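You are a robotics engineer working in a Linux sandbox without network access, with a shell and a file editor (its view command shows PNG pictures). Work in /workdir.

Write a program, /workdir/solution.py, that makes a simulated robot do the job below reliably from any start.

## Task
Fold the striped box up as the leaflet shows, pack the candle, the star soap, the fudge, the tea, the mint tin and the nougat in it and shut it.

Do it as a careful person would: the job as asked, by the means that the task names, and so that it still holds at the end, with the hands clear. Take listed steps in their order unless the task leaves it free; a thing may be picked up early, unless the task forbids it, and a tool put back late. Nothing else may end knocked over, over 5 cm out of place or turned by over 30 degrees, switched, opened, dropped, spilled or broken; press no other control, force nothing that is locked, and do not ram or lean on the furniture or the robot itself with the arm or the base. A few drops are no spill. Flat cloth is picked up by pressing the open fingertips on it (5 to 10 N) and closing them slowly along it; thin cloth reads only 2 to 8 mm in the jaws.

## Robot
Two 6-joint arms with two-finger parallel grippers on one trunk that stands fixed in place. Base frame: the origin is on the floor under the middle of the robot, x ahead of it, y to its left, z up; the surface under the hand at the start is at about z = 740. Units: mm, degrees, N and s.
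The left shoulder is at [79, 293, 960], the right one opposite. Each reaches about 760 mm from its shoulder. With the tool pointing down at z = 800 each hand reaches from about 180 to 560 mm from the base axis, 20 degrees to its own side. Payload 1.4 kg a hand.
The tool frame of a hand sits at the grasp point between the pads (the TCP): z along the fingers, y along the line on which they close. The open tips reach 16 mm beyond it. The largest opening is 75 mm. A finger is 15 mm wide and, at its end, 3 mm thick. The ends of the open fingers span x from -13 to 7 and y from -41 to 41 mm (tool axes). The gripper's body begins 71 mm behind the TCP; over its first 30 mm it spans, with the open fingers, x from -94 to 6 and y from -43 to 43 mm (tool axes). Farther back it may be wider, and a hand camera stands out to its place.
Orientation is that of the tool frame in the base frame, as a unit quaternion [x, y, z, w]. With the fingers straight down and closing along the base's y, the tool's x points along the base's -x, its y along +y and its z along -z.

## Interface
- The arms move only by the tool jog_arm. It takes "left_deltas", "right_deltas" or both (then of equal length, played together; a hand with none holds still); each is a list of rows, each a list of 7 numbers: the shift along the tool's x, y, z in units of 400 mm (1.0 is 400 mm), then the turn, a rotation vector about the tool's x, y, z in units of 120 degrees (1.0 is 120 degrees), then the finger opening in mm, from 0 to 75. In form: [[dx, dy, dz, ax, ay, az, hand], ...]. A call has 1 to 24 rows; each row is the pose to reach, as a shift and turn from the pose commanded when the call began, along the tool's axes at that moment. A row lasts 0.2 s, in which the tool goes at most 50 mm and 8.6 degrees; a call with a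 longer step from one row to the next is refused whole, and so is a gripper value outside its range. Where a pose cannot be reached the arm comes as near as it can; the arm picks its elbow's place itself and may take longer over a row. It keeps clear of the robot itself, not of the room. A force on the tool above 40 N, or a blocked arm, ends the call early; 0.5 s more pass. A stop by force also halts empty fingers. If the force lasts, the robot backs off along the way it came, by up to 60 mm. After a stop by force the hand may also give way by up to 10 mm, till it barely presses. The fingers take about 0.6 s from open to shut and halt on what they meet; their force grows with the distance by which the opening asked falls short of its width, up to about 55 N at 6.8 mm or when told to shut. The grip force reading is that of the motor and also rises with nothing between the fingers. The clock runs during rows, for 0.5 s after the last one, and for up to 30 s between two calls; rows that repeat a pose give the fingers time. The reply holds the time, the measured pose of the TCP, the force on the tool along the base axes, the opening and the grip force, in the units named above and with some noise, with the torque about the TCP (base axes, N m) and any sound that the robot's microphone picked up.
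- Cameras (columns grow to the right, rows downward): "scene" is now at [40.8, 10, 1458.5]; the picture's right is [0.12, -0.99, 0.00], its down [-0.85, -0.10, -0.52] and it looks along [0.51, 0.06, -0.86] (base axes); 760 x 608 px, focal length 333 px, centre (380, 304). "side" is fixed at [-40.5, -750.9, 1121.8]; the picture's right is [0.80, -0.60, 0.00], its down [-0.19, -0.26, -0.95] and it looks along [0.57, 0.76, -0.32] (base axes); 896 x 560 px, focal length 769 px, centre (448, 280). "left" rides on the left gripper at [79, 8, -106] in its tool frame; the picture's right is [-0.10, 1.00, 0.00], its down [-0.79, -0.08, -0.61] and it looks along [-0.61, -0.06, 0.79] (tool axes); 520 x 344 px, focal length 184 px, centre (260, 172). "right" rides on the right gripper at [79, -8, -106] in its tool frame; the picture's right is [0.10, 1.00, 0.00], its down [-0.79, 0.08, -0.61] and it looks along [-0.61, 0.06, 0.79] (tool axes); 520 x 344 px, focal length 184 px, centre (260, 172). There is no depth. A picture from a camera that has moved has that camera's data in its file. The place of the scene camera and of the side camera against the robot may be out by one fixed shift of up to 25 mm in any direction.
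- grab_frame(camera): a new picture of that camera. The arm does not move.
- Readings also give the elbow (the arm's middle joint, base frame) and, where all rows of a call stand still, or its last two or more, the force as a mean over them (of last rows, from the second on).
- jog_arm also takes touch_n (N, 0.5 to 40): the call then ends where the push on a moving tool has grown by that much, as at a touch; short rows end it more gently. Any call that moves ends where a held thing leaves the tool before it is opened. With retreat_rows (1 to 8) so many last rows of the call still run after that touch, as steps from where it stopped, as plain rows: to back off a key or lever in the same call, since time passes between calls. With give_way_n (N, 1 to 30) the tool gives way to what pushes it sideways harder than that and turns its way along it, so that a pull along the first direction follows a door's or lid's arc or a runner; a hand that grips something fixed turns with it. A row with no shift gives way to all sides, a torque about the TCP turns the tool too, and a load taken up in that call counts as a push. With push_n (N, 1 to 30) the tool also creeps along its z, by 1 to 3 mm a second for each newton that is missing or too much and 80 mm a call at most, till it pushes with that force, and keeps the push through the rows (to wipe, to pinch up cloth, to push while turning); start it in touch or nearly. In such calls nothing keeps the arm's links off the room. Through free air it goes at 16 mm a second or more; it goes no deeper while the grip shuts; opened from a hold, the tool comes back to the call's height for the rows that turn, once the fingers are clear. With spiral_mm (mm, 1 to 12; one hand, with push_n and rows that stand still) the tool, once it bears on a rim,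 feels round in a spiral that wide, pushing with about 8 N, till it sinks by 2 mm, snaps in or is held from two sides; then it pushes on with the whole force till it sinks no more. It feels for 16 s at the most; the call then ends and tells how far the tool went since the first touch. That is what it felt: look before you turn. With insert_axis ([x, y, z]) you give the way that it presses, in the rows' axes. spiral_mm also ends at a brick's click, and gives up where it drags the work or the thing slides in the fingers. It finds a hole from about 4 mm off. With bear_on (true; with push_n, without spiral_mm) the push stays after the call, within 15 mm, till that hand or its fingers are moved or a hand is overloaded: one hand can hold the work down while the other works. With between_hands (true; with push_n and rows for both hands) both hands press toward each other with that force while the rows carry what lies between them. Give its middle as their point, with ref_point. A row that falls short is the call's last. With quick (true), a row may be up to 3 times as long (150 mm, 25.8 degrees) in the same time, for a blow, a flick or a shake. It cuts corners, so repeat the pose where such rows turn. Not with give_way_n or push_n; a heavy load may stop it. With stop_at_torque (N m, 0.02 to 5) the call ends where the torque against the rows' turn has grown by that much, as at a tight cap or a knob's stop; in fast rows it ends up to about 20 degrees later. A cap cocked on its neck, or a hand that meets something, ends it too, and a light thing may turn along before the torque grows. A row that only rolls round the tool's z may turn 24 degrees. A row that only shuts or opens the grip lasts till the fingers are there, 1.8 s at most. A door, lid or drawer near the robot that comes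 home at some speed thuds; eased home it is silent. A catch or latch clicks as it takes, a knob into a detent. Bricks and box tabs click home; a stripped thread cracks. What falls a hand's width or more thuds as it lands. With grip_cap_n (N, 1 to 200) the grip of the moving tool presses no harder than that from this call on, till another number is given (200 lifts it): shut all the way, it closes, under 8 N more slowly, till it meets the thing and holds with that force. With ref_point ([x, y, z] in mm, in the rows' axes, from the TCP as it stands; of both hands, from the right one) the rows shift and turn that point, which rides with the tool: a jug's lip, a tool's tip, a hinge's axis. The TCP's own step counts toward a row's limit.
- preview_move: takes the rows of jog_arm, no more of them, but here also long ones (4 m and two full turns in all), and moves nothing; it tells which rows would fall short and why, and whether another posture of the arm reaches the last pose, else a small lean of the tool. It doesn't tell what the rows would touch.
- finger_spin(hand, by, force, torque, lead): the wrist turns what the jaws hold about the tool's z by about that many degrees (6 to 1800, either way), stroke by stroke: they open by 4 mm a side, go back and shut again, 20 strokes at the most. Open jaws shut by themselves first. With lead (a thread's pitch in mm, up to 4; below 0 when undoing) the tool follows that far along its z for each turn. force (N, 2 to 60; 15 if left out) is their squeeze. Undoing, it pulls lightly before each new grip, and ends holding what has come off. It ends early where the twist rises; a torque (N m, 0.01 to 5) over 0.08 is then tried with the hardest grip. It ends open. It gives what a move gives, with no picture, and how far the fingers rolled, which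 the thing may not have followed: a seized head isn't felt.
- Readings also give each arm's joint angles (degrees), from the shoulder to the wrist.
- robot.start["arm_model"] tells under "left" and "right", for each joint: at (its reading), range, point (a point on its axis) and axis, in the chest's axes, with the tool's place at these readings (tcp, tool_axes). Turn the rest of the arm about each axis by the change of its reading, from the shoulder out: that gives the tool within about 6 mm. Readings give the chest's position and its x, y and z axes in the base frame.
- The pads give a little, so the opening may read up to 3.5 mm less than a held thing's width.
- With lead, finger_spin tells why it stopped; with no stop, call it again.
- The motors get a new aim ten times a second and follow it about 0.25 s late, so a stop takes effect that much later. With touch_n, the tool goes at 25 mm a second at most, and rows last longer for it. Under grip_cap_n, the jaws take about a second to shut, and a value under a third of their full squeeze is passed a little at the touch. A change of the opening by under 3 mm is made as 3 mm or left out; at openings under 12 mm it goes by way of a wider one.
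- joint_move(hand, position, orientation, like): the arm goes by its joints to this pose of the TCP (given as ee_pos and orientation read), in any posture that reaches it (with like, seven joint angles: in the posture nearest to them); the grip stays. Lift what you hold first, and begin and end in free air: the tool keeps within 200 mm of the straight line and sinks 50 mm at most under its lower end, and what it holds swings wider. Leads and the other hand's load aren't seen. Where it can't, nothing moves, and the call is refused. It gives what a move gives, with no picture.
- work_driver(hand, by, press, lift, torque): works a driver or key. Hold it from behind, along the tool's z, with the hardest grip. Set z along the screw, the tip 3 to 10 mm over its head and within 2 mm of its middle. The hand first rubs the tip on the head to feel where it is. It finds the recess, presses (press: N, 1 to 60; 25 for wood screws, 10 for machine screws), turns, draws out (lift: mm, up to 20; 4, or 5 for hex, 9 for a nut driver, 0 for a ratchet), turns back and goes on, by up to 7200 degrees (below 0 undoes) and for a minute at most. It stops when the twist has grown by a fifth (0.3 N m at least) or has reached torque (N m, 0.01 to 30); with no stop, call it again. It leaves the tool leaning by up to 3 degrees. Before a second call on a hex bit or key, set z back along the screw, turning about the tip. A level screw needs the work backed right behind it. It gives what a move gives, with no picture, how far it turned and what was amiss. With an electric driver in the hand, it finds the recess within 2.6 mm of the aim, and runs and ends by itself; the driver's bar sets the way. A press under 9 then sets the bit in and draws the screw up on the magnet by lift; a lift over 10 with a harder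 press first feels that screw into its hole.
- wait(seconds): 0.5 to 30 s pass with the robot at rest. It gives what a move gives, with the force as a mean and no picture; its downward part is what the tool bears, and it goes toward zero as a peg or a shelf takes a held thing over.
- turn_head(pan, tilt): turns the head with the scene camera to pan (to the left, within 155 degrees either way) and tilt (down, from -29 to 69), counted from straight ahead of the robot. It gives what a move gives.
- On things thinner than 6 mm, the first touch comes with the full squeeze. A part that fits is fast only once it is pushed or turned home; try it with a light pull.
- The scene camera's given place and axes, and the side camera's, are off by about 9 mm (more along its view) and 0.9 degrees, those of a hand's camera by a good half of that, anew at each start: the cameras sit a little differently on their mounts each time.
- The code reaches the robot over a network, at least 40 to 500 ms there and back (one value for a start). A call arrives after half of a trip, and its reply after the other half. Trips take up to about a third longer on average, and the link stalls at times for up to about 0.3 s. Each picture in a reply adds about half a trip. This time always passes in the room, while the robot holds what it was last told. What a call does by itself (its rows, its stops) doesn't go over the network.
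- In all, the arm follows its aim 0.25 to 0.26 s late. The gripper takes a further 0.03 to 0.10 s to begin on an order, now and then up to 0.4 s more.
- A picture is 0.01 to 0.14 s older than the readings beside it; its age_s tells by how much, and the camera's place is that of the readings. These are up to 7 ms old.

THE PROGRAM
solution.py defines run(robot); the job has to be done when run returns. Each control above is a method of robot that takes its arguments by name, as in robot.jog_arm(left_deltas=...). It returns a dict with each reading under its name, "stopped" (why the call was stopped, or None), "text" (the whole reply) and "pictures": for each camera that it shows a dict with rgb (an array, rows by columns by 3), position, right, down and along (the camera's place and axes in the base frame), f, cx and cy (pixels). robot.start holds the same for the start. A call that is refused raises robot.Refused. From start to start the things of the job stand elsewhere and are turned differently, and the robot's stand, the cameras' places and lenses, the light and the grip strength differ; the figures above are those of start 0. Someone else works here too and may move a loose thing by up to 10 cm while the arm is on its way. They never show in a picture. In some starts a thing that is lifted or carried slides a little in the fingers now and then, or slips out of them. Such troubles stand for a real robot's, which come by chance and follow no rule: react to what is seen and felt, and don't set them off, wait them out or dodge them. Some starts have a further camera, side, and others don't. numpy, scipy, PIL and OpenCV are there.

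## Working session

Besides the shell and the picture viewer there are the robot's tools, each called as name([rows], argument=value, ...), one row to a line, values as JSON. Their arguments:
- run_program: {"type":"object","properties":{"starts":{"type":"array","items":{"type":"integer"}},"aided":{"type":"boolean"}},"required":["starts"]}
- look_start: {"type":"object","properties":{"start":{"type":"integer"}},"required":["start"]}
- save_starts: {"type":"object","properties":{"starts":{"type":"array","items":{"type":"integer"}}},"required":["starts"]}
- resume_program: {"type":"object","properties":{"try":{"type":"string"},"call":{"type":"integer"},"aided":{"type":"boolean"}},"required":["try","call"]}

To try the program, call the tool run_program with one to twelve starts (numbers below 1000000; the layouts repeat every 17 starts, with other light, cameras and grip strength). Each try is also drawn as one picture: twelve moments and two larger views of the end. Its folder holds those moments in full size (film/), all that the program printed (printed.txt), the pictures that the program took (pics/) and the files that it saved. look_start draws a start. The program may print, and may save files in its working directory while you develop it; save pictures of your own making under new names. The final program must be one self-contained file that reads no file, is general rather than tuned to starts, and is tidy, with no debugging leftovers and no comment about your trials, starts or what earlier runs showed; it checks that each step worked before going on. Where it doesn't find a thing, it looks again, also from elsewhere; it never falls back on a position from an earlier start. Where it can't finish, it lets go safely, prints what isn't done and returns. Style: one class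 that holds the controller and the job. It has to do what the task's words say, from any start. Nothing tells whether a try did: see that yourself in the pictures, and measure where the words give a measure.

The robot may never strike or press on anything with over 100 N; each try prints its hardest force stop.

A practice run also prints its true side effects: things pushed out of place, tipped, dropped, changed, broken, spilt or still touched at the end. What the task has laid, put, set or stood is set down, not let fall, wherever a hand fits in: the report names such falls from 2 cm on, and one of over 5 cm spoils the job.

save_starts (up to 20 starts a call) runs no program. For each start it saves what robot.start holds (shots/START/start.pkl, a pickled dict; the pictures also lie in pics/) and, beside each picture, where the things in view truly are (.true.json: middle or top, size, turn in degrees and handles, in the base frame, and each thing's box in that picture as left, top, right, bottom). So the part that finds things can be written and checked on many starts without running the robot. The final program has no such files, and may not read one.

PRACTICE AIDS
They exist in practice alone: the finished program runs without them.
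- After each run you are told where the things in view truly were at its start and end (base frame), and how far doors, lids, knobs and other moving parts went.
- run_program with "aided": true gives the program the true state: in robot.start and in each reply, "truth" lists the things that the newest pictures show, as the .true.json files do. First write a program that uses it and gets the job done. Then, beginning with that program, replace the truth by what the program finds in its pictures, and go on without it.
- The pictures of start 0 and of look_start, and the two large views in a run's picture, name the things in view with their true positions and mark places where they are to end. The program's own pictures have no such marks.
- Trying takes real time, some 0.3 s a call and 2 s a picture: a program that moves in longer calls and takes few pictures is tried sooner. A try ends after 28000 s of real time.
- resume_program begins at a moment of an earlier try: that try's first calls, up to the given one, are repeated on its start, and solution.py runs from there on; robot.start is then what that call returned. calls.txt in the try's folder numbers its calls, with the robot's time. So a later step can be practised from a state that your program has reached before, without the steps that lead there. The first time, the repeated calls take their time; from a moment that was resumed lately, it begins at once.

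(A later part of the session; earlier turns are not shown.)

```bash
cd /workdir; sed -n 275,312p dev/sight.py; sed -n 1,140p dev/setup.py
```

```text
                rows, columns = np.nonzero(labels == np.bincount(labels[-1])[1:].argmax() + 1)
                if rows.min() > 0:
                    apex = np.array([left, top]) + np.array([columns[rows < rows.min() + 4].mean() + 0.5, rows.min()]) / 4 - 0.5
                    self.tips.append((h, tip, (apex - view["centre"]) / view["f"]))

    def note_sighting(self, view, fit):
        loose = np.diag(np.square([0.7, 0.7, 0.5, 0.12, 0.12, 0.15]))
        root = np.linalg.cholesky(np.linalg.inv(np.linalg.inv(fit["information"] + 1e-4 * np.eye(6)) + loose)).T
        self.sightings.append((dict(camera=view["camera"], given=view["given"]), len(self.stands) - 1, fit["C"], root))

    def adopt(self, errors):
        self.errors = errors
        for h, part in zip(HANDS, errors[:24].reshape(2, 12)):
            self.offset[h], self.mount[h] = part[:6], nominal_mount(h) @ twist(part[6:])
        self.head = twist(errors[24:])

    def adjust(self):
        """Finds the joint offsets, the cameras' seats and the blank's stands that agree best with all sightings."""
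        usual = np.array([3, 3, 3, 3, 3, 3, 5, 5, 5, 0.6, 0.6, 0.6] * 2 + [12, 12, 12, 0.9, 0.9, 0.9])
        stand = lambda x, i: self.stands[i] @ twist([*x[30 + 3 * i:32 + 3 * i], 0, 0, 0, x[32 + 3 * i]])

        def misses(x):
            self.adopt(x[:30])
            rows = [x[:30] / usual, x[30:] / 200]
            for view, i, C, root in self.sightings:
                D = inv(stand(x, i)) @ self.camera(view) @ inv(C)
                rows.append(root @ np.r_[D[:3, 3], np.degrees(cv2.Rodrigues(D[:3, :3])[0].ravel())])
            for h, tip, seen in self.tips:
                local = apply(inv(self.mount[h]), tip)
                rows.append((local[:2] / local[2] - seen) * 250)
            return np.concatenate(rows)

        before = {h: self.command(h, self.goal[h])[0] for h in HANDS}
        x = least_squares(misses, np.r_[self.errors, np.zeros(3 * len(self.stands))], loss="soft_l1", f_scale=2, max_nfev=12).x
        self.adopt(x[:30])
        self.stands = [stand(x, i) for i in range(len(self.stands))]
        self.box = self.stands[-1]
        self.goal = {h: self.true_pose(h, before[h]) for h in HANDS}
from sight import *
from itertools import product
from scipy.ndimage import distance_transform_edt
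from scipy.sparse import coo_matrix
from scipy.sparse.csgraph import dijkstra
from scipy.spatial import KDTree

MAP_CORNER, MAP_SIZE, MAP_CELL = np.array([0, -800]), (900, 1500), 3
PARKED = {"left": (280, 280, 980), "right": (250, -520, 980)}
BOARD = 9.0
MIDDLE = np.array([0.0, 60.0, 0.0])
FEET = [(u, v, 0) for u in (-65, 65) for v in (-60, 60)]
SIGN = {"near": 1, "far": -1, "front": -1, "back": 1}
# Balls that fill a hand.
BALLS = np.array([(-5, 0, 8, 13), (-12, 0, -30, 24), (-26, 0, -72, 39), (-59, 0, -80, 49), (80, 0, -120, 26), (35, 0, -128, 12), (-48, 0, -130, 36)], float)


def towards(degrees):
    return np.array([cos(degrees), sin(degrees), 0])


def wrap(degrees):
    return (degrees + 180) % 360 - 180


def stance(camera, lean=0, way=0):
    """Fingers down with the camera at a heading, then leaned so that the fingers point towards another heading."""
    return rot(towards(way - 90), lean) @ aim(-UP, towards(camera))


def tipped(degrees):
    """Tips the box forward over the foot of its front wall."""
    return about([0, -70.25, 0], U, degrees)


def cheapest_ways(toll, start, spacing):
    """For each cell of a grid of tolls: the least cost of getting there from the start, and the cell before it on that way."""
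    cells, links = np.arange(toll.size).reshape(toll.shape), []
    for step in list(product((-1, 0, 1), repeat=3))[:13]:
        a, b = (cells[tuple(slice(max(way * k, 0), n + min(way * k, 0)) for k, n in zip(step, toll.shape))].ravel() for way in (1, -1))
        links.append((np.linalg.norm(np.multiply(step, spacing)) * (toll.flat[a] + toll.flat[b]) / 2, a, b))
    costs, a, b = map(np.concatenate, zip(*links))
    return dijkstra(coo_matrix((costs, (a, b)), (toll.size,) * 2), False, start, True)


def disc(radius):
    return cv2.getStructuringElement(cv2.MORPH_ELLIPSE, (2 * radius + 1,) * 2)


class Setup(Sight):
    def __init__(self, robot):
        super().__init__(robot)
        self.free = self.clear = np.full((1, 1), 999.0)
        self.edge = self.board = None
        self.treats = {}

    # Free moves

    def hull(self, h, q, width=40):
        """The middles of the balls that outline an arm at these joint angles."""
        C, joints, axes = self.chain(h, q)
        link = lambda j, x, z: pose(joints[..., j, :], np.stack([x, cross(z, x), z], -1))
        neck, forearm = (link(j, axes[..., j, :], unit(joints[..., j, :] - joints[..., j - 1, :])) for j in (4, 3))
        links = C, C @ pose(V * width / 2), C @ pose(-V * width / 2), neck, forearm
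        return np.concatenate([apply(T, np.array(balls)[:, :3]) for T, balls in zip(links, HULL)], -2)

    def body_gap(self, points, radii=0):
        """How far the nearest of the points, or of balls round them, is from the robot's base plate and shoulders."""
        plate = np.linalg.norm(np.maximum(points[..., ::2] - (164, 868), 0), axis=-1)
        shoulder = np.linalg.norm(abs(points) - self.arm["left"]["base"] - UP * np.minimum(points[..., 2:] - 960, 17), axis=-1) - 65
        return (np.minimum(plate, shoulder) - radii).min(-1)

    def reachable(self, h, T, margin=3, width=75):
        """Whether a hand can take a pose, and press if that is on the table, with its arm clear of the robot and of the leaning leaflet."""
        C, q = self.command(h, T, -20 * UP * (apply(T, TIP)[..., 2:] < TABLE + 5))
        balls = self.hull(h, q, width)
        mast = np.linalg.norm(apply(C, self.arm[h]["wrist"])[..., :2], axis=-1)
        room = self.room(balls - 0.5 * (balls[..., 2:] - TABLE) * U, self.clear, HULL_RADII)
        return (self.margin(h, q) > margin) & (self.body_gap(balls, HULL_RADII) > margin + 2 + self.caution["body"]) & (mast > 180) & (room > margin - 3)

    def gap(self, left, right, widths=(40, 40)):
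        """How much room there is between the two arms with the hands at these poses."""
        a, b = (self.hull(h, self.command(h, T)[1], width) for h, T, width in zip(HANDS, (left, right), widths))
        squares = dot(a, a) + np.swapaxes(dot(b, b), -1, -2) - 2 * a @ np.swapaxes(b, -1, -2)
        return (np.sqrt(abs(squares)) - HULL_RADII[:, None] - HULL_RADII).min((-1, -2)) - 5 - self.caution["other arm"]

    def gap_at(self, h, T, width=0):
        """The room between the arms if one hand goes to a pose, and opens this far."""
        hands, widths = {**self.goal, h: T}, {**self.grip, h: max(self.grip[h], width)}
        return self.gap(*map(hands.get, HANDS), [*map(widths.get, HANDS)])

    def card_cloud(self):
        return KDTree(np.zeros((1, 3)) if self.box is None else apply(self.box, self.card_points((1, 0.7, 0.4))))

    def leeway(self, h, T, card, width=0):
        """How far a hand at this pose is from the card and from the other arm."""
        radii = BALLS[:, 3] + (BALLS[:, 2] > -30) * max(self.grip[h], width) * 0.3
        return np.minimum((card.query(apply(T, BALLS[:, :3]))[0] - radii).min(-1), self.gap_at(h, T, width))

    def swing(self, h, T, grip=None, rest=1):
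        """Takes a hand to a true pose by its joints, bending the way till it goes round the box and the other arm."""
        card, width = self.card_cloud(), grip or 0
        ends = [(apply(end, TIP), self.leeway(h, end, card, width) - 3) for end in (self.goal[h], T)]
        floor = min(TABLE + 65, ends[0][0][2] - 10, ends[1][0][2] - 10)
        chance, share = np.random.default_rng(0), np.linspace(0, 1, 31)[:, None]
        trials = np.linspace(self.solve(h, self.goal[h]), self.solve(h, T), 31)[None]
        for spread in np.tile((4, 9, 20), 14):
            paths = self.chain(h, trials)[0]
            tips = apply(paths, TIP)
            wanted = np.min([np.minimum(least + 0.2 * np.linalg.norm(tips - end, axis=-1), 20) for end, least in ends], 0)
            lack = np.max([wanted - self.leeway(h, paths, card, width), floor - tips[..., 2], 40 * ~self.reachable(h, paths, 1, max(self.grip[h], width))], 0)[:, 1:-1]
            strides = abs(np.diff(trials, axis=1)).max(-1)
            best = (np.square(lack).sum(1) + 0.1 * np.square(strides).sum(1)).argmin()
            if lack[best].max() < 2:
                break
            bumps = np.sin(np.pi * share ** chance.uniform(0.45, 1, (12, 1, 1)))
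            trials = trials[best] + np.r_[[0 * share], bumps, bumps[:, ::-1]] * chance.normal(0, spread, (25, 1, 6))
        if lack[best].max() > 2: self.say("tight swing", h, -lack[best].max(), ends[0][1], ends[1][1])
        stops = np.nonzero(np.diff(np.r_[0, np.cumsum(strides[best]) // 6][:-1]))[0] + 1
        self.move(h, [*paths[best, stops], T], grip, step=47, turn=8.3, rest=rest)

    def rise(self, h, height, **options):
        lift = TABLE + height - apply(self.goal[h], TIP)[2]
        if lift > 1:
            self.move(h, pose(UP * lift) @ self.goal[h], **options)

    def park(self, h):
        if np.linalg.norm(self.goal[h][:3, 3] - PARKED[h]) > 60:
            self.rise(h, 85)
            self.swing(h, pose(PARKED[h], DOWN), rest=0)

    def go(self, h, path, **options):
        """A move in the frame of the box."""
        return self.move(h, [self.box @ T for T in ([path] if isinstance(path, np.ndarray) else path)], **options)

    def here(self, h):
        return inv(self.box) @ self.goal[h]

    def tip(self, h):
        return apply(self.hand(h), TIP)
```

```bash
cd /workdir; sed -n 141,272p dev/setup.py
```

```text
    def approach(self, h, T, height=85, grip=None):
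        """Brings a hand high over a pose that is given in the frame of the box."""
        self.rise(h, height)
        self.swing(h, self.box @ pose(UP * max(height - apply(T, TIP)[2], 0)) @ T, grip=grip)

    def press(self, h, T, force, **options):
        """Sets the fingertips down with a force, correcting the height by how far the hand really sinks."""
        self.move(h, T, step=15)
        for _ in range(9):
            self.move(h, T, force=-UP * force, rest=1, **options)
            gap = max(self.tip(h)[2] - apply(T, TIP)[2] + 0.15 * force, (self.force(h)[2] - force - 7) / 2.3)
            if abs(gap) < 1.2:
                break
            T = pose(UP * gap) @ T
        return T

    def hold_down(self, h, T, force, height=85):
        self.approach(h, T, height, grip=0)
        return self.press(h, self.box @ T, force)

    def let_up(self, h, height=85):
        self.move(h, [self.hand(h), pose(UP * 8) @ self.hand(h)], force=[self.load[h] * UP, 0 * UP])
        self.rise(h, height)

    def withdraw(self, h, height=85):
        """After a stop: draws the hand back along its fingers while it opens, and takes it up."""
        self.move(h, self.goal[h] @ pose([0, 0, -30]), grip=[min(self.grip[h] + 20, 75)], step=6, grip_cap_n=200)
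        self.rise(h, height)

    def back_off(self, h):
        """Takes a hand a little way up, to where it has most room."""
        shifts = 45 * unit([(x, y, 1) for x, y in product((0, -1, 1, -3, 3), repeat=2)])
        ends = pose(shifts) @ self.goal[h]
        self.move(h, ends[(np.minimum(self.gap_at(h, ends), 30) + 20 * self.reachable(h, ends, 0, self.grip[h]) + 0.2 * shifts[:, 2]).argmax()])

    def grasp(self, name, spot, fingers, camera, angles=(), tilt=0):
        """The pose that pinches a panel with the fingertips at a spot; spot and directions are those of the flat blank."""
        T = frames({**self.angles, **dict(angles)})[name]
        return T @ place([*spot, 0], rot("z", tilt) @ aim(fingers, camera), (-3.5, 0, 16))

    def pinch(self, h, T, height=85, opening=40, force=25, look=False):
        """Brings the open fingers down along themselves over a panel, and shuts them on it."""
        before = T @ pose([0, 0, -30])
        self.approach(h, before, height, grip=opening)
        if look:
            self.locate(h, loose=7)
        self.go(h, [before, T], step=15, rest=1)
        self.go(h, T, grip=0, rest=4, grip_cap_n=force)
        self.rep("pinched", h)
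        self.check_card(h)

    def check_card(self, h):
        if not 0.4 < self.state[h + "_width"] < 9 or self.state[h + "_grasp_force"] < 4:
            raise Trouble(f"the {h} hand has no hold on the card")

    def release(self, h, height=85, opening=20):
        self.move(h, self.goal[h], grip=opening, rest=2, grip_cap_n=200)
        self.move(h, self.goal[h] @ pose([0, 0, -30]), step=15)
        self.rise(h, height, rest=1)

    # Finding the box

    def survey(self):
        """With both arms out of the way, finds the flat blank and charts the table."""
        for h in HANDS:
            self.park(h)
        for pan, tilt in (-10, 60), (-25, 55), (10, 55):
            if abs(np.subtract(self.state["head pan, tilt"], (pan, tilt))).max() > 2:
                self.call("turn_head", pan=pan, tilt=tilt)
            view = self.look("scene")
            fit = self.find_blank(view)
            if fit:
                self.box = level(self.camera(view) @ inv(fit["C"]))
                self.stands.append(self.box)
                self.note_sighting(view, fit)
                self.chart(view)
                return view
        raise Trouble("the flat box wasn't found")

    def holds_front(self):
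        _, v, z = apply(self.here("left"), TIP)
        return 3 < self.state["left_width"] < 12 and abs(v + 67) < 25 and z < 50

    def locate(self, h, free=None, loose=12, states=()):
        """Updates the box's place, and the free angles, from a picture; states are further guesses at the angles."""
        view = self.look(h)
        C = inv(self.box) @ self.camera(view)
        pivot = apply(inv(self.box), self.tip(h)) * [1, 1, 0] if h in HANDS else np.zeros(3)
        flat = self.box[2, 2] > 0.99
        spread = (loose, loose, 1, 0.3, 0.3, loose / 4) if flat else (loose,) * 3 + (loose / 3,) * 3
        asked, free = free or {}, {name: 3 for name, angle in self.angles.items() if abs(angle) > 4} | (free or {})
        states = states or [{name: self.angles[name] + way * doubt} for name, doubt in asked.items() if doubt > 7 for way in (-1, 1)]
        guesses = [self.angles] + [self.angles | state for state in states]
        fits = [self.fit(view, C, angles, spread, free, pivot, (22, 14, 9, 6, 4, 3, 3)) for angles in guesses]
        for enough, radius, turn in (0.85, 48, 9), (0.72, 128, 30):
            if flat and not self.holds_front() and max(fit["share"] * (fit["count"] > 24) for fit in fits) < enough:
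                farther = [self.fit(view, self.search(view, C, angles, radius, turn), angles, spread, free, pivot) for angles in guesses]
                fits += [fit for fit in farther if fit["share"] > (0.78 if h in HANDS else 0.6)]
        fit = max(fits, key=lambda fit: fit["count"] * fit["share"] ** 2 + 3 * (fit["guess"] is self.angles))
        moved = C @ inv(fit["C"])
        self.say("  see", h, f"{fit['share']:.2f}", fit["count"], apply(moved, pivot) - pivot, f"{heading(moved[:3, 0]):.1f}",
                 *(f"{self.short(k)} {self.angles[k]:.0f}>{fit['angles'][k]:.0f}~{fit['sigma'][k]:.0f}({self.tang().get(k, 999):.0f})" for k in asked))
        if fit["share"] < 0.6 or fit["count"] < 25:
            return None
        self.box = level(self.box @ moved) if flat else self.box @ moved
        self.angles = {name: fit["angles" if fit["sigma"].get(name, 0) < 5 else "guess"][name] for name in self.angles}
        return fit

    def calibrate(self, posts):
        """Looks at the flat blank from several hand poses; the arms' readings are some degrees off until then."""
        for _ in range(3):
            kept, tips, errors = len(self.sightings), len(self.tips), self.errors
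            for h, (x, y, z, *turn) in posts:
                T = place([x, y, TABLE + z], stance(*turn))
                if self.reachable(h, T):
                    self.sight_from(h, T)
            before = self.box
            self.survey()
            self.say("calibrated", len(self.sightings) - kept - 1, "of", len(posts), (inv(before) @ self.box)[:2, 3], self.errors[:6], self.errors[12:18])
            if steps(before, self.box, 12, 3) == 1:
                return
            del self.sightings[kept:-1], self.tips[tips:]
            self.adopt(errors)
            self.adjust()
        raise Trouble("the flat box doesn't lie still")

    def sight_from(self, h, T):
        self.park(HANDS[h == "left"])
        self.swing(h, T, grip=75, rest=2)
        view = self.look(h)
        known = any(seen["camera"] == h for seen, *_ in self.sightings)
```

```bash
cd /workdir; cat dev/fold.py dev/treats.py
```

```text
from setup import *


BITE = 12
# How the front wall may stand: flat, raised, rolled and sprung back, or shut.
FRONT_STATES = [dict(front=front, top=top, inner=inner) for front, top, inner in ((0, 0, 42), (32, 3, 42), (52, 30, 76), (90, 90, 90))]


def rest_angle(folded):
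    """A crease keeps about this much of the angle that it was folded to."""
    return 0.65 * max(folded - 13, 0)


class Fold(Setup):
    def follow(self, h, path, grips=None, pushes=None, limit=12):
        """Goes along poses in the box's frame, pushing harder wherever the soft arm has been held back."""
        extra = np.zeros(3)
        for i, T in enumerate(path):
            push = self.box[:3, :3] @ pushes[i] if pushes else 0
            self.go(h, T, grip=grips and grips[i:i + 1], force=push + extra, step=7)
            _, points, axes = self.chain(h, self.solve(h, self.goal[h]))
            goal = apply(self.goal[h], TIP)
            levers = np.cross(axes, goal - points)
            give = levers.T @ (levers / STIFFNESS[:, None]) / 1000
            extra = extra + 0.6 * np.linalg.solve(give + 0.5 * np.eye(3), goal - self.tip(h))
            extra *= limit / max(np.linalg.norm(extra), limit)

    def stroke(self, h, crease, out, length, R, start, most=None, roll=42):
        """One fingertip stands on the card while the other finger takes a panel's edge up.

        A low panel is pried up by rolling the hand; a steeper one is then pushed over, to the angle given."""
        axis = np.cross(out, UP)
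        inset = min(67 - length * cos(start), 60)
        foot = crease - out * inset + UP * CARD
        hand = lambda lean, width: about(foot, axis, lean) @ place(foot + out * width / 2, R)
        span = lambda lean, angle: inset * cos(lean) + length * cos(angle - lean) if angle - lean < 90 else inset * sin(angle) / sin(angle - lean)
        stuck = lambda lean: lean + np.degrees(np.arcsin(min(sin(start) + inset / length * sin(lean), max(sin(70), sin(start)))))
        width, flat, force = span(0, start), start < 6, 24 if start < 40 else 14
        down = about(foot + out * width / 2, axis, -2 * flat) @ hand(0, width) @ pose([0, 0, 0.7 * flat])
        ready = down if flat else hand(0, 73)
        self.go(h, [pose(UP * 70) @ ready, pose(UP * (length * sin(start) + 12)) @ ready], grip=75, grip_cap_n=200)
        lift = inv(self.box) @ self.press(h, self.box @ ready, 0.7 * force) @ inv(ready)
        if flat:
            self.go(h, lift @ down, force=-UP * 7, grip=width, rest=3, grip_cap_n=20)
        self.go(h, lift @ down, force=-UP * force, grip=width - (BITE if start < 40 else 2), rest=4 if start < 40 else 1, grip_cap_n=5 if start < 40 else 8)
        turns = [(lean, stuck(lean)) for lean in np.arange(3, (18 if most else roll) + 1, 3)]
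        bite = [BITE * (start < 40)] * len(turns)
        if most:
            upright = turns[-1][0], max(turns[-1][1], 92)
            turns += [*np.linspace(turns[-1], upright, 6)[1:], *np.linspace(upright, (roll, most), 9)[1:]]
            bite += [0] * 13
        widths = [span(*step) for step in turns]
        path, grips = [hand(lean, w) for (lean, _), w in zip(turns, widths)], list(np.subtract(widths, bite))
        count = len(turns) - 8 * bool(most)
        pushes = [self.box[:3, :3] @ (out * sin(0.45 * lean) - UP * cos(0.45 * lean)) * np.interp(lean, (12, 42), (force, 0.75 * force)) for lean, _ in turns]
        for i in range(0, count, 4):
            part = slice(i, min(i + 4, count))
            self.go(h, [lift @ T for T in path[part]], force=pushes[part], grip=grips[part], rest=1 if most or part.stop < count else 8)
            lift = pose(UP * np.clip((self.force(h)[2] + self.load[h][2] + 2) / 3.5, -2.5, 2.5)) @ lift
        path = [lift @ T for T in path]
        if most:
            self.go(h, path[count:], force=[-UP * 14] * 8, grip=widths[count:], rest=1, grip_cap_n=20)
        self.rep(f"stroke {start:.0f} {most}", h)
        self.go(h, path[-2::-2] + [lift @ hand(0, 73)], force=-UP * 4, grip=[min(w + 8, 75) for w in widths[-2::-2]] + [75], grip_cap_n=200)
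        self.go(h, [lift @ pose(UP * 5) @ hand(0, 73), pose(UP * 70) @ hand(0, 73)], force=[0 * UP] * 2)

    @staticmethod
    def stroke_ways(crease, out, cameras):
        """The outermost poses of the strokes on a panel, for each way of turning the hand."""
        return [[about(crease - out * inset, np.cross(out, UP), roll) @ place(crease + out * (reach - inset), aim(-UP, camera))
                 for inset, reach, roll in ((15, 36, 0), (15, 25, 42), (60, 10, 42), (60, 10, 42), (60, 36, 0))] for camera in cameras]

    def pry(self, name, crease, out, length, cameras, wanted, most, roll, later=()):
        """Strokes a panel up from the table till it stays at the wanted angle; the last stroke takes it to the angle most."""
        for count in range(10):
            before = self.box
            way, *_ = self.bring([("right", self.stroke_ways(crease, out, cameras)), *later], [crease + out * (length * cos(self.angles[name]) + 8)])
            lookout = place(crease + UP * 85, way[0][:3, :3])
            if not count or before is not self.box:
                self.approach("right", lookout, grip=75)
                self.locate("right", {name: 8})
            start = self.angles[name]
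            if start > wanted:
                return
            last = start > 27
            try:
                self.stroke("right", crease, out, length, way[0][:3, :3], start, *((most, roll) if last else ()))
            except Trouble:
                self.withdraw("right")
            self.go("right", lookout, grip=75, force=0 * UP, rest=1)
            self.angles[name] = max(rest_angle(most - 10), start) if last else start + 12
            self.locate("right", {name: 15})
            if self.angles[name] > wanted:
                return
        raise Trouble(f"the {name} didn't come up")

    def raise_side(self, end):
        self.park("left")
        self.pry(end + " side", U * SIGN[end] * 91, U * SIGN[end], 52, (V, -V), 54, 130, 42, [("right", self.side_holds(end))])

    def push_ways(self, end):
        """A fingertip's ways from outside a raised side, round its crease, till it lies well over the base."""
        out, start = SIGN[end] * U, self.angles[end + " side"]
        spots = [(52 * cos(start) + 14, 30)] + [(38 * cos(angle), 38 * sin(angle)) for angle in (70, 90, 110, 130, 143, 151)]
        turns = [(0, lean, (7, 0, 16)) for lean in (0, 10, 20)] if end == "far" else [
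            (camera, lean, (0, -3 * sin(camera), 16)) for lean in (22, 12, 4) for camera in (90, 270)]
        return [[place(out * (91 + u) + UP * (z + CARD), stance(camera, lean * share, 180), tip) for (u, z), share in zip(spots, (1, 1, 1, 0.7, 0.4, 0.4, 0.4))]
                for camera, lean, tip in turns]

    def set_sides(self):
        """While the left hand holds the blank down, the right one folds each side over far enough that it stays upright."""
        holds = [[place([0, v, CARD], stance(0, lean, 90))] for v, lean in ((-105, 35), (-140, 40))]
        for _ in range(3):
            ends = [end for end in ("near", "far") if self.angles[end + " side"] < 81]
            if not ends:
                return
            hold, *paths = self.bring([("left", holds)] + [("right", self.push_ways(end), holds[0][0]) for end in ends])
            self.approach("right", paths[0][0], grip=0)
            self.hold_down("left", hold[0], 18)
            for end, path in zip(ends, paths):
                self.approach("right", path[0], grip=0)
                self.locate("right", {end + " side": 5}, 6)
                self.go("right", path[0], step=20)
                self.follow("right", path[1:] + path[-1:] * 2, pushes=[-UP * push for push in (0, 0, 0, 2, 3, 4, 4, 4)])
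                self.go("right", path[-1], force=self.load["right"], rest=8)
                self.rep("pushed over")
                self.go("right", path[-2:1:-1], force=[0 * UP] * 4, step=12)
                self.angles.update({end + " side": 86, end + " front ear": -10, end + " back ear": -10})
                self.approach("right", place(U * SIGN[end] * 30, stance(heading(path[0][:3, 0]))), grip=75)
                self.locate("right", {end + " side": 8, end + " front ear": 6, end + " back ear": 6}, 6)
            self.let_up("left")
        raise Trouble("the sides don't stay up")

    def twist_panel(self, name, path, most, height=75, look=False):
        """Pinches a panel's end, turns it round its crease and lets it set."""
        start, rest = self.angles[name], rest_angle(most)
        self.pinch("right", path[0], height, look=look)
        self.angles[name] = (start + rest) / 2
        self.go("right", path[1:], rest=10)
        self.rep("twisted " + name)
        self.check_card("right")
        back = min(int((len(path) - 1) * (most - rest) / (most - start)), len(path) - 1)
        self.go("right", path[::-1][1:back + 1])
        self.angles[name] = rest
        self.release("right", height + 15)

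    def ear_ways(self, end, row, most):
        name, s = f"{end} {row} ear", SIGN[end]
        spot = s * (126 if row == "front" else 129), SIGN[row] * 106
        return [[self.grasp(name, spot, -s * U, -s * SIGN[row] * V, {name: turn, end + " side": side}) for turn in np.linspace(self.angles[name] + lead, most, 20)]
                for side in (89, 99, 80) for lead in (0, 10, 20)]

    def fold_front_ear(self, end):
        """The left hand holds the box by the inner wall meanwhile."""
        name = end + " front ear"
        holds = [[self.grasp("inner", (-68, -160), V, U, dict(inner=42), tilt)] for tilt in (0, 8)]
        hold, path = self.bring([("left", holds), ("right", self.ear_ways(end, "front", 153), holds[0][0])])
        aside = place([SIGN[end] * 50, 90, 0], stance(0))
        self.approach("right", aside, 95)
        self.pinch("left", hold[0], force=14)
        self.twist_panel(name, path, 153)
        self.approach("right", aside, 95)
        self.release("left")
        self.locate("right", {}, 8)

    def bend_inner_wall(self):
        """Takes the inner wall off the table, so that it can be pinched."""
        self.park("left")
        self.pry("inner", np.array([40, -126.4, 0]), -V, 50.4, (U,), 40, 105, 24)

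    def roll_course(self):
        """For the left hand, as it pushes the front wall up to the ears, takes the inner wall over them and straddles both:
        where its inner fingertip goes, how the hand leans, how far it is open and how it pushes."""
        polar = lambda radius, angle: radius * np.array([cos(angle), sin(angle)])
        stages = [(34, 50, 22, 0), (44, 55, 22, 0), (54, 60, 22, 20), (65, 63, 20, 40), (74, 65, 16, 46), (80, 68, 12, 46), (80, 80, 8, 46),
                  (80, 92, 4, 46), (80, 104, 0, 42), (80, 116, 0, 36), (81, 128, 0, 31), (83, 140, 0, 25), (86, 152, 0, 19), (89, 164, 0, 14)]
        course = [(polar(55, front) + polar(27, front + bend), lean, width,
                   np.array([0, sin(front + bend) * (bend < 100), cos(front + bend)]) * np.interp(front + bend, (90, 160), (0, 3.5)))
                  for front, bend, lean, width in stages]
        if self.angles["top"] + self.angles["inner"] < 80:
            return [((74, 52), 22, 0, 0 * UP)] + course
        return [((8, 82), 45, 70, 0 * UP), ((-15, 80), 45, 70, V), ((-37, 79), 45, 70, 2 * V), ((-26, 58), 30, 46, 2 * V - UP)] + course[-5:]

    def roll_way(self):
        return [place([52, -69.5 - out, up], rot("y", 22) @ stance(0, lean, 90), (0, -width / 2 - 1.5, 16)) for (out, up), lean, width, _ in self.roll_course()]

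    @staticmethod
    def base_holds():
        return [[place([u, 15, CARD], stance(0, 32, 270))] for u in (40, 0)]

    def hold_base(self, T):
        self.park("left")
        self.approach("right", T, grip=75)
        self.locate("right", {}, 8)
        self.hold_down("right", T, 22)

    def raise_front_wall(self):
        """The left hand lifts the front wall by the inner one, while the right hand holds the base down."""
        if self.angles["front"] > 20:
            return
        lifts = [[self.grasp("inner", (0, -160), V, U, dict(front=front, top=0, inner=55 - 0.45 * front), tilt) for front in np.linspace(0, 68, 13)] for tilt in (0, 12, 22)]
        hold, lift = self.bring([("right", self.base_holds()), ("left", lifts, self.base_holds()[0][0])])
        self.hold_base(hold[0])
        self.pinch("left", lift[0], force=14)
        self.go("left", lift[1:], step=8, rest=10)
        self.rep("lifted", "left")
        self.angles.update(front=34, top=5, inner=45)
        self.check_card("left")
        self.go("left", lift[-2:6:-1], step=8)
        self.release("left", 110)
        self.let_up("right")

    def roll_inner_wall(self):
        """The left hand rolls the inner wall over the ears, while the right one holds the base down."""
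        self.raise_front_wall()
        roll, (*_, widths, pushes) = self.roll_way(), zip(*self.roll_course())
        _, hold, _ = self.bring([("left", [roll], self.base_holds()[0][0]), ("right", self.base_holds()), ("right", self.lock_ways(), roll[-1])])
        self.hold_base(hold[0])
        self.approach("left", roll[0], 130, grip=widths[0])
        self.go("left", roll[0], step=20)
        self.angles.update(front=52, top=30, inner=76)
        self.follow("left", roll[1:], list(widths[1:]), pushes[1:])
        self.move("left", self.hand("left"), grip=0, rest=5, grip_cap_n=10)
        self.rep("squeezed", "left")
        if not 3 < self.state["left_width"] < 12:
            raise Trouble("the inner wall didn't come over the ears")
        self.angles.update(FRONT_STATES[-1])
        self.let_up("right", 80)

    def close_front(self):
        if self.clicks < 2:
            if self.angles["front"] < 80:
                self.roll_inner_wall()
            self.lock_front()
        self.park("right")
        if self.holds_front():
            self.release("left", 90, 50)
        self.angles.update(FRONT_STATES[-1] | dict.fromkeys(("near side", "far side", "near front ear", "far front ear"), 90))
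        self.find_box([dict.fromkeys(("near back ear", "far back ear"), -5)])

    @staticmethod
    def lock_ways(v=-67):
        return [[place([-60, v - 2, 52], stance(*turn), (-2.5, 0, 16))] for turn in ((80, 20, 300), (60, 15, 270), (60, 30, 270))]

    def lock_front(self):
        """The left hand squeezes both walls together while the right one presses on their top, till both tabs have clicked."""
        self.hold_front()
        for shift in 0, -3, 2:
            ways = self.lock_ways((apply(inv(self.box), self.tip("left"))[1] - 67.5) / 2 + shift)
            T, = self.way("right", ways, self.here("left")) or self.tow(*ways)
            self.approach("right", T, 80, grip=0)
            self.go("right", pose(UP * 10) @ T, rest=1)
            self.go("right", [T, T], force=[-UP * 8, -UP * 20], rest=2)
            for force, opening in (26, 10), (31, 14):
                if self.clicks >= 2 or self.tip("right")[2] < TABLE + 40:
                    break
                self.go("right", T, force=-UP * min(force, self.load["right"] @ -UP + 35 - self.force("right")[2]), rest=1)
                self.rep("pressing")
                self.move("left", self.goal["left"], grip=opening, rest=2, grip_cap_n=200)
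                self.rep("opened", "left")
                for squeeze in 7, 40:
                    self.move("left", self.goal["left"], grip=0, rest=5, grip_cap_n=squeeze)
                    self.rep(f"lock {self.clicks}", "left")
            self.let_up("right", 80)
            if self.clicks >= 2:
                return
        raise Trouble("the front wall didn't lock")

    def first_side(self):
        """The side that lies away from the robot is the easier one to begin with."""
        return "near" if self.box[:3, 0] @ [2, 1, 0] > 0 else "far"

    def prepare_work(self):
        for h in HANDS:
            self.sync(h)
        self.survey()
        self.calibrate([("right", post) for post in ((330, -380, 170, 270), (300, -260, 150, 180), (340, -140, 130, 100))]
                       + [("left", post) for post in ((320, 60, 170, 90, 10, 270), (300, 0, 140, 170, 20, 300), (400, -40, 130, 60, 25, 315))])
        out = U * SIGN[self.first_side()]
        self.bring([("right", self.stroke_ways(out * 91, out, (V, -V))), ("right", self.side_holds(self.first_side()))], [out * 151], (385, -255))
        self.calibrate([("left", post) for post in ((330, -110, 80, 40, 38, 305), (420, -60, 80, 215, 38, 315), (400, 90, 170, 100), (330, -90, 90, 125, 18, 305))]
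                       + [("right", post) for post in ((380, -120, 80, 180, 30, 90), (280, -150, 70, 95, 25, 180), (420, -220, 70, 270, 35, 0),
                                                       (360, -380, 80, 180, 25, 270), (290, -300, 70, 270, 20, 180), (430, -260, 60, 100))])
from setup import *
from collections import namedtuple

# Width between the fingers, height, coloured area of the top, corners (0: round), place in the box, and the bounds of its colour.
Treat = namedtuple("Treat", "width height area corners slot low high")
TREATS = {"candle": Treat(37, 20, 750, 0, (-43, 28), (0.9, -0.3), (9, 9)),
          "star soap": Treat(26, 18, 980, 5, (43, 28), (0.08, -9), (0.43, -0.38)),
          "fudge": Treat(26, 19, 1220, 2, (0, 31), (0.44, -9), (0.95, -0.3)),
          "tea": Treat(38, 20, 1100, 4, (-43, -24), (-9, -9), (-0.45, -0.2)),
          "mint tin": Treat(39, 18, 720, 0, (43, -24), (-9, 0.38), (-0.12, 9)),
          "nougat": Treat(24, 18, 1050, 2, (0, -26), (0.3, 0.13), (0.9, 9))}
Find = namedtuple("Find", "foot across")


def treat_hold(name, foot, camera, lean, tilt=0):
    """The pose that holds a treat which stands at a point, the star by two of its notches; the hand leans to its camera's side."""
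    grip = foot + 13 * UP + 10 * (TREATS[name].corners == 5) * towards(camera)
    return place(grip, rot(towards(camera), tilt) @ stance(camera, lean, camera + 180), (-2, 0, 9))
```

```bash
cd /workdir; cat dev/lid.py dev/pack.py; cat dev/dev2.py
```

```text
from fold import *
from treats import *


# How the lid may stand: open, sprung back more or less, or shut.
LID_STATES = [dict(back=back, lid=lid, flap=flap) for back, lid, flap in ((20, 2, 76), (25, 50, 70), (55, 50, 70), (82, 52, 70), (90, 90, 88))]


class Lid(Fold):
    def fold_back_ear(self, end):
        name, s = end + " back ear", SIGN[end]
        stops = [[place([-s * u, -73, 22], stance(camera, 35, 90))] for u in (65, 50) for camera in (0, 30, -30)]
        stop, path = self.bring([("left", stops), ("right", self.ear_ways(end, "back", 154), stops[0][0])])
        self.approach("left", pose(-8 * V) @ stop[0], grip=0)
        self.go("left", [pose(-8 * V) @ stop[0], stop[0]], step=20)
        self.twist_panel(name, path, 154)
        self.locate("right", {}, 6)
        self.go("left", pose(-8 * V) @ self.here("left"))
        self.rise("left", 85)

    def hold_front(self):
        """The left hand takes the box by its front wall, unless it has it already."""
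        if not self.holds_front():
            holds = [[place([u, -67, 24], rot("y", tilt) @ stance(0), (-3.5, 0, 16))] for u, tilt in ((55, 24), (20, 24), (0, 15))]
            hold, = self.bring([("left", holds)])
            self.park("right")
            self.pinch("left", hold[0], force=28)

    def tow(self, *paths, later=(), tilt=0):
        """With the left hand on the front wall, takes the box to where the right one can go one of the ways, and returns that.

        Later needs are for when the left hand has let go."""
        self.hold_front()
        grip = apply(inv(self.box), self.tip("left"))
        for _ in range(3):
            hold = self.here("left")
            needs = [("right", paths, hold)] * bool(paths) + list(later)
            if abs(self.box[2, 1] - sin(tilt)) < 0.1 and (found := self.ways_here(needs, FEET)):
                self.move("left", self.goal["left"], force=-UP * 8)
                self.box = pose((self.tip("left") - apply(self.box, grip)) * [1, 1, 0]) @ self.box
                return found[0]
            stands = self.route(needs, FEET, ("left", [[hold]]), 70, tilt)
            self.park("right")
            self.move("left", stands @ hold, force=[0 * UP] * len(stands), step=14, turn=4, rest=1)
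            self.box = stands[-1]
        raise Trouble("the box couldn't be brought to its place")

    def both(self, paths, **options):
        """Moves the hands together along poses, close to one another, in the frame of the box."""
        plans = {h: self.plan(h, [self.box @ T for T in path], step=48, turn=8.4)[0] for h, path in paths.items()}
        self.play(plans, **options)

    def raise_back_wall(self):
        hold = lambda back, tilt: self.grasp("flap", (-30, 280), -V, U, dict(back=back), tilt)
        backs = np.arange(0, 95, 2)
        path = self.tow(*([tipped(max(40 - back, 0)) @ hold(back, tilt) for back in backs] for tilt in (0, -15, -30)))
        left = [tipped(40 - back) @ self.here("left") for back in backs[:21]]
        self.approach("right", path[0] @ pose([0, 0, -50]), 260, grip=50)
        self.go("left", left[::-2], rest=1)
        flat, self.box = self.box, self.box @ tipped(40)
        self.pinch("right", tipped(-40) @ path[0], 0, opening=50)
        self.box = flat
        self.both(dict(left=left, right=path[:21]))
        self.go("right", path[21:], force=[-4 * self.box[:3, :3] @ T[:3, 2] for T in path[21:]], rest=8)
        self.rep("upright")
        self.check_card("right")
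        self.go("right", path[-2:19:-1])
        self.angles.update({"back": 33, "lid": 2, "near back ear": 86, "far back ear": 86})
        self.release("right", 0, 40)

    def crease_wing(self, end, most=154):
        name, s = end + " wing", SIGN[end]
        ways = [[self.grasp(name, (s * 124, 221), -V, -s * U, {name: turn}, -s * tilt) for turn in np.linspace(self.angles[name], most, 22)] for tilt in (25, 15)]
        path = self.tow(*ways, tilt=25)
        self.twist_panel(name, path, most, 0, True)

    def crease_flap(self, most=136):
        back = self.angles["back"]
        twists = [[self.grasp("flap", (25 + 1.4 * tilt, 282), -V, U, dict(flap=turn, back=np.interp(turn, (0, most), (back, 12))), tilt)
                   for turn in np.linspace(self.angles["flap"], most, 20)] for tilt in (0, -12)]
        path = self.tow(*twists)
        self.twist_panel("flap", path, most, 0)
        self.angles["back"] = 17

    def set_box_down(self):
        """Leaves the box where it can be packed and shut."""
        self.tow(later=self.shut_needs() + [("left", [self.drop_way(name, lean) for lean in (20, 32)]) for name in TREATS])
        self.release("left")
        self.find_box()

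    @staticmethod
    def lid_pose(back, lid, along, lean, width):
        """The right hand with its front finger on the outside of the lid, so far along from the hinge."""
        spot = apply(frames(dict(back=back, lid=lid))["lid"], [0, 122.5 + along, -1])
        return place(spot, stance(0, lean, 270), (-3.5, width / 2 + 3, 16))

    def lid_course(self):
        """Up from behind the lid, over, and down till the wings are in and the rear finger stands behind the back wall."""
        back, lid = max(self.angles["back"] - 12, 8), self.angles["lid"] * (self.angles["lid"] > 15)
        stops = [(back, lid, 120, 45, 0), (back / 2 + 45, lid, 120, 45, 0), (90, lid, 118, 35, 0), (90, max(lid, 40), 118, 35, 0),
                 (90, max(lid, 45), 66, 35, 75), (90, 65, 66, 35, 75)]
        return [stage for a, b in zip(stops, stops[1:]) for stage in np.linspace(a, b, 9)[:-1]] + stops[-1:]

    @staticmethod
    def guide_pose(v, z):
        return place([0, v, z], stance(0, 45, 90), (-3.5, -3, 16))

    def shut_needs(self):
        return [("left", [[self.guide_pose(*spot) for spot in ((-80, 35), (-100, 90), (-45, 88), (-49, 70))]]),
                ("right", [[self.lid_pose(*stage) for stage in self.lid_course()] + [self.lid_pose(90, 90, 70, 14, 75)]])]

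    def shut_lid(self):
        """The right hand brings the lid over, the left one keeps the box in place and then steers the flap in."""
        self.find_box()
        if self.is_shut():
            return
        self.bring(self.shut_needs())
        stages = self.lid_course()
        path, widths = [self.lid_pose(*stage) for stage in stages], [stage[-1] for stage in stages]
        self.approach("left", self.guide_pose(-80, 35), grip=0)
        self.go("left", [self.guide_pose(-80, 35), self.guide_pose(-63, 35)], step=20)
        self.swing("right", self.box @ pose([0, 45, 40]) @ path[0], grip=0)
        self.go("right", [pose(35 * V) @ path[0], path[0]], step=20, grip_cap_n=200)
        self.go("right", path[1:], grip=widths[1:], step=12, rest=1)
        self.rep("lid over")
        self.angles.update(back=90, lid=65)
        self.go("left", [self.guide_pose(-100, 40), self.guide_pose(-100, 90)], step=20)
        self.go("left", [self.guide_pose(-62, 92), self.guide_pose(-45, 88)], step=6, rest=1)
        self.rep("guiding", "left")
        self.both(dict(left=[self.guide_pose(*spot) for spot in np.linspace((-45, 88), (-49, 70), 6)],
                       right=[self.lid_pose(*stage) for stage in np.linspace(stages[-1], (90, 77, 68, 25, 75), 6)]))
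        self.rep("entered", "left")
        self.go("left", self.guide_pose(-100, 75), step=15)
        self.go("right", [self.lid_pose(*stage) for stage in np.linspace((90, 77, 68, 25, 75), (90, 90, 70, 14, 75), 6)], force=-UP * 6, rest=3)
        self.rep("down")
        self.let_up("right", 110)
        self.angles.update(LID_STATES[-1])
        self.find_box(LID_STATES)
        self.rep("shut")
        if not self.is_shut():
            raise Trouble("the lid isn't shut")

    def is_shut(self):
        return self.angles["back"] > 82 and self.angles["lid"] > 82
from lid import *
from functools import partial


class Pack(Lid):
    def in_box(self, point):
        return (abs(apply(inv(self.box), point)[:2]) < (88, 68)).all()

    def ground(self, point):
        """The height of what a treat stands on at this place."""
        on_board = cv2.pointPolygonTest(self.board.astype(np.float32), tuple(map(float, point[:2])), False) > 0
        return TABLE + (CARD if self.in_box(point) else BOARD if on_board else 0)

    def spot(self, view, name):
        """Where a picture shows a treat, by the colour and size of its top; or None."""
        treat, C, rgb = TREATS[name], self.camera(view), blur(view["rgb"], 0.7)
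        colour, light = np.log(rgb[..., ::2] / rgb[..., 1:2]) - self.tint[view["camera"]][0], rgb.max(2)
        mask = ((colour > treat.low) & (colour < treat.high)).all(2) & (light > 0.2 * self.tint[view["camera"]][1])
        count, labels, stats, _ = cv2.connectedComponentsWithStats(cv2.dilate(mask.astype(np.uint8), disc(1)))
        best = 0.55, None
        for label in np.nonzero(stats[1:, 4] > 50)[0] + 1:
            blob = mask & (labels == label)
            top = (blob & (light > 0.75 * np.percentile(light[blob], 75))).astype(np.uint8)
            outline = max(cv2.findContours(cv2.morphologyEx(top, cv2.MORPH_CLOSE, disc(2)), cv2.RETR_EXTERNAL, cv2.CHAIN_APPROX_NONE)[0], key=len)[:, 0]
            sight, z = rays(view, C, outline), TABLE + BOARD
            if sight[:, 2].max() > -0.2 or outline.min() < 2 or (outline > 2 * view["centre"] - 2).any():
                continue
            for _ in range(2):
                points = C[:3, 3] + sight * (z + treat.height - C[2, 3]) / sight[:, 2:]
                z = self.ground(points.mean(0))
            hull = cv2.convexHull(points[:, :2].astype(np.float32))
            shape = cv2.moments(hull)
            miss = abs(np.log(shape["m00"] / treat.area + 1e-9))
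            middle = np.array([shape["m10"], shape["m01"]]) / max(shape["m00"], 1)
            if miss < best[0] and min(np.linalg.norm(middle - centre) for centre in (self.board.mean(0), self.box[:2, 3])) < 260:
                if treat.corners == 5:
                    across = np.angle((((points[:, :2] - middle) @ (1, 1j)) ** 5).sum(), deg=True) / 5 + 90
                else:
                    _, (a, b), turn = cv2.minAreaRect(hull)
                    across = turn + 90 * (a > b)
                best = miss, Find(np.r_[middle, z], across)
        return best[1]

    def note_treats(self, camera):
        """Takes a picture, keeps the places of the treats that it shows and returns their names."""
        view = self.look(camera)
        found = {name: find for name in TREATS if (find := self.spot(view, name))}
        self.treats.update(found)
        return found

    def seek(self, name):
        """Looks for a treat from the head, and then with the left hand from above the board and the box."""
        self.park("left")
        if name in self.note_treats("scene"):
            return
        for middle in self.board.mean(0), self.box[:2, 3]:
            outward = heading(middle - self.arm["left"]["base"][:2])
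            for turn in 180, 110, 250:
                T = place([*middle, TABLE + 150] - 60 * towards(outward), stance(outward + turn, 20, outward))
                if self.reachable("left", T):
                    self.swing("left", T, grip=75)
                    if name in self.note_treats("left"):
                        return
        raise Trouble(f"the {name} wasn't found")

    @staticmethod
    def drop_way(name, lean, tilt=0):
        """From above down into a treat's place in the box."""
        T = treat_hold(name, np.r_[TREATS[name].slot, CARD + 0.5], 270, lean, tilt)
        return [pose(UP * 68) @ T, T]

    def treat_ways(self, name):
        """How the left hand takes a treat where it lies, and how it sets it down in the box."""
        foot, across = self.treats[name]
        homeward = heading(self.arm["left"]["base"] - foot)
        headings = across + 90 + np.arange(0, 360, 360 / (TREATS[name].corners or 24))
        for tilt, lean in product((0, 10, -10, 20, -20), (20, 26, 32, 38, 43)):
            put = self.drop_way(name, lean, tilt)
            for camera in sorted(headings, key=lambda camera: abs(wrap(camera - homeward + 25))):
                T = treat_hold(name, foot, camera, lean, tilt)
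                take = [pose(UP * 25) @ T @ pose([0, 0, -50]), pose(UP * 25) @ T, T]
                if all(self.reachable("left", P) for P in take + [self.box @ P for P in put]):
                    return take, put
        raise Trouble(f"the {name} is out of reach")

    def fetch(self, name):
        width = TREATS[name].width
        take, put = self.treat_ways(name)
        for _ in range(4):
            self.swing("left", take[0], grip=62)
            if name not in self.note_treats("left"):
                raise Trouble(f"the {name} isn't where it was")
            take, put = self.treat_ways(name)
            if steps(self.goal["left"], take[0], 15, 20) == 1:
                break
        self.locate("scene", {"back": 6}, 6)
        self.move("left", take, step=15, rest=1)
        self.move("left", take[-1], grip=0, rest=6, grip_cap_n=15)
        self.rep("gripped " + name, "left")
        if abs(self.state["left_width"] - width) > 8:
            raise Trouble(f"the {name} wasn't gripped")
        self.carrying = True
        self.move("left", take[1::-1], step=20)
        self.swing("left", self.box @ put[0])
        self.go("left", put[1], step=12, rest=1)
        self.rep("put", "left")
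        self.carrying = False
        self.go("left", put[1], grip=self.state["left_width"] + 8, rest=2, grip_cap_n=200)
        self.go("left", put[0], step=20, rest=1)
        self.note_treats("left")
        self.lies(name)

    def pack(self, name):
        self.seek(name)
        if not self.in_box(self.treats[name].foot):
            self.fetch(name)
        if not self.in_box(self.treats[name].foot):
            raise Trouble(f"the {name} isn't in the box")

    # The job

    def let_go(self):
        """Frees both hands, whatever they hold or press on."""
        opening, self.carrying = 12 if self.carrying else 55, False
        for h in sorted(HANDS, key=lambda h: -self.tip(h)[2]):
            with suppress(Trouble, self.robot.Refused):
                if h == "left" and self.box is not None and self.box[2, 2] < 0.99:
                    self.move(h, level(self.box) @ self.here(h), force=[0 * UP], turn=4)
            with suppress(Trouble, self.robot.Refused):
                if 0.4 < self.state[h + "_width"] < 45:
                    self.move(h, self.hand(h), force=[0 * UP], grip=self.state[h + "_width"] + opening, rest=4, grip_cap_n=200)
                self.goal[h], self.load[h] = self.hand(h), np.zeros(3)
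                if self.tip(h)[2] < TABLE + 200:
                    self.move(h, self.goal[h] @ pose([0, 0, -30]), step=12)
            for _ in range(2):
                with suppress(Trouble, self.robot.Refused):
                    self.back_off(h)
        self.box = self.box if self.box is None else level(self.box)

    def attempt(self, step, states, tries=4):
        """Does a step; after trouble it lets go, looks at which of these states the box is in, and does the step anew."""
        self.caution = dict.fromkeys(self.caution, 0)
        for count in range(tries):
            try:
                if count:
                    self.find_again(states)
                return step()
            except (Trouble, self.robot.Refused) as trouble:
                self.say("TROUBLE", trouble, self.ta(), self.tb())
                self.let_go()
                if count == tries - 1:
                    raise

    def agenda(self):
        """What is to be done, in order, with the states that each step may leave the box in."""
        swung = lambda *names: [{name: angle} for name in names for angle in (0, 30, 60, 85)]
        yield "prepare the work", self.prepare_work, ()
        for end in sorted(("near", "far"), key=lambda end: end != self.first_side()):
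            yield f"raise the {end} side", partial(self.raise_side, end), swung(end + " side")
        yield "set the sides upright", self.set_sides, swung("near side", "far side")
        yield "bend the inner wall", self.bend_inner_wall, swung("inner")
        for end in "near", "far":
            yield f"fold the {end} front ear", partial(self.fold_front_ear, end), swung(end + " front ear")
        yield "raise the front wall", self.raise_front_wall, FRONT_STATES[:2]
        yield "roll and lock the inner wall", self.close_front, FRONT_STATES
        for end in "far", "near":
            yield f"fold the {end} back ear", partial(self.fold_back_ear, end), swung(end + " back ear")
        yield "raise the back wall", self.raise_back_wall, swung("back")[:3]
        for end in "near", "far":
            yield f"crease the {end} wing", partial(self.crease_wing, end), [dict(back=35) | state for state in swung(end + " wing")]
        yield "crease the flap", self.crease_flap, [dict(back=back) | state for state in swung("flap") for back in (18, 35)]
        yield "set the box down", self.set_box_down, swung("back")[:2]
        for name in TREATS:
            yield f"pack the {name}", partial(self.pack, name), ()
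        yield "shut the lid", self.shut_lid, LID_STATES
import glob,pickle,os,sys,time,traceback
import numpy as np
from sight import *
np.set_printoptions(precision=1,suppress=True,linewidth=220)
TN={'right side':'near side','left side':'far side','right front ear':'near front ear','left front ear':'far front ear','right back ear':'near back ear','left back ear':'far back ear','front wall':'front','wall top':'top','inner wall':'inner','back wall':'back','lid':'lid','lid flap':'flap','right lid wing':'near wing','left lid wing':'far wing'}
SH=lambda k:''.join(w[0] for w in k.split()) if ' ' in k else k
def dev(Base):
  class Dev(Base):
    def __init__(s,robot,resume=None):
        s.log=[]; s.n=0; s.clicks=0; s.carrying=False; s.treats={}; s.truth={}; s.f=open('log.txt','a'); s.robot=robot; s.state=robot.start
        if resume: s.__dict__.update(pickle.load(open(glob.glob('/workdir/runs/%s/%s.state'%tuple(resume.split(':')))[0],'rb')))
        else: super().__init__(robot)
        s.caution={'body':0,'other arm':0}
        if not hasattr(s,'optics'): s.optics={}
        s.upd(robot.start)
    def keep(s,name):
        pickle.dump({k:v for k,v in s.__dict__.items() if k not in('robot','log','f','state')},open(f'{name}.state','wb'))
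    def say(s,*a): print(f"{s.n} {s.state['t']:.0f}s",*[f'{x:.1f}' if isinstance(x,float) and abs(x)>=1.01 else x for x in a],file=s.f,flush=True)
    def upd(s,r):
        for t in r.get('truth',[]): s.truth[t['name'].replace('striped box ','')]=t
    def call(s,name,**k):
        try: r=super().call(name,**k)
        except s.robot.Refused as e: s.say('REFUSED',name,e); raise
        s.n+=1; s.upd(r)
        extra=[l for l in r['text'].split('\n') if not l.startswith(('left_','right_','chest','head','t:','taken','stops so far')) and 'joints allow' not in l]
        if extra: s.say('   #',str(extra)[:150])
        s.append(dict(name=name,n=s.n,pic=r.get('pictures'),state={a:b for a,b in s.state.items() if a not in('pictures','truth','text')},ang=s.tang(),box=s.box,angles=dict(s.angles),tb=s.truth.get('striped box')))
        return r
    def append(s,e):
        with open('steps.pkl','ab') as f: pickle.dump(e,f)
    def save(s): pickle.dump((s.log,{k:getattr(s,k,None) for k in ('offset','mount','head','tint','arm','free','clear','board','edge')}),open('log.pkl','wb'))
    def snap(s,cam): s.look(cam)
    def lies(s,name):
        if name in s.truth:
            t=s.truth[name]; B=s.truth['striped box']; s.say("  lies",name, apply(inv(pose(B["centre"], rot("z", B["yaw"]))), t["centre"]), t["tilt"], s.tb())
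    def short(s,k): return SH(k)
    def tang(s): return {TN.get(k,k):t['now'] for k,t in s.truth.items() if 'now' in t}
    def ta(s): return ' '.join(f'{SH(k)}={v:.0f}' for k,v in s.tang().items() if abs(v)>1.5)
    def tb(s):
        t=s.truth.get('striped box'); return t and f"[{t['centre'][0]:.0f} {t['centre'][1]:.0f} {t['centre'][2]-741:.0f} y{t['yaw']:.0f} t{t['tilt']}]"
    def rep(s,tag,h='right'):
        tip=apply(inv(s.box),s.tip(h)); G=apply(s.here(h),[0,0,16])
        s.say(tag,'tip',tip,'e',tip-G,'F',(s.box[:3,:3].T@s.force(h)).round(),'w',s.state[h+'_width'],s.state[h+'_grasp_force'],s.ta(),s.tb())
  return Dev
def runner(Base,job,resume=None):
    def run(robot):
        b=dev(Base)(robot,resume)
        try: job(b)
        except Exception: b.say(' | '.join(l.strip()[-110:] for l in traceback.format_exc().split('\n') if 'File' in l or l[:1].isalpha())[-520:])
        finally: b.save()
    return run

def agenda(lo=0,hi=99):
    def job(b):
        for i,(what,step,panels) in enumerate(b.agenda()):
            if lo<=i<hi:
                b.attempt(step,panels); b.keep(str(i+1)); b.say('DONE',what,b.ta(),b.tb())
    return job

def load(run):
    d=(glob.glob(f'/workdir/runs/{run}')+glob.glob(f'/workdir/runs/{run}*'))[0]; log,extra=pickle.load(open(d+'/log.pkl','rb'))
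    if os.path.exists(d+'/steps.pkl'):
        with open(d+'/steps.pkl','rb') as f:
            while f.peek(1): log.append(pickle.load(f))
    return log,extra
```

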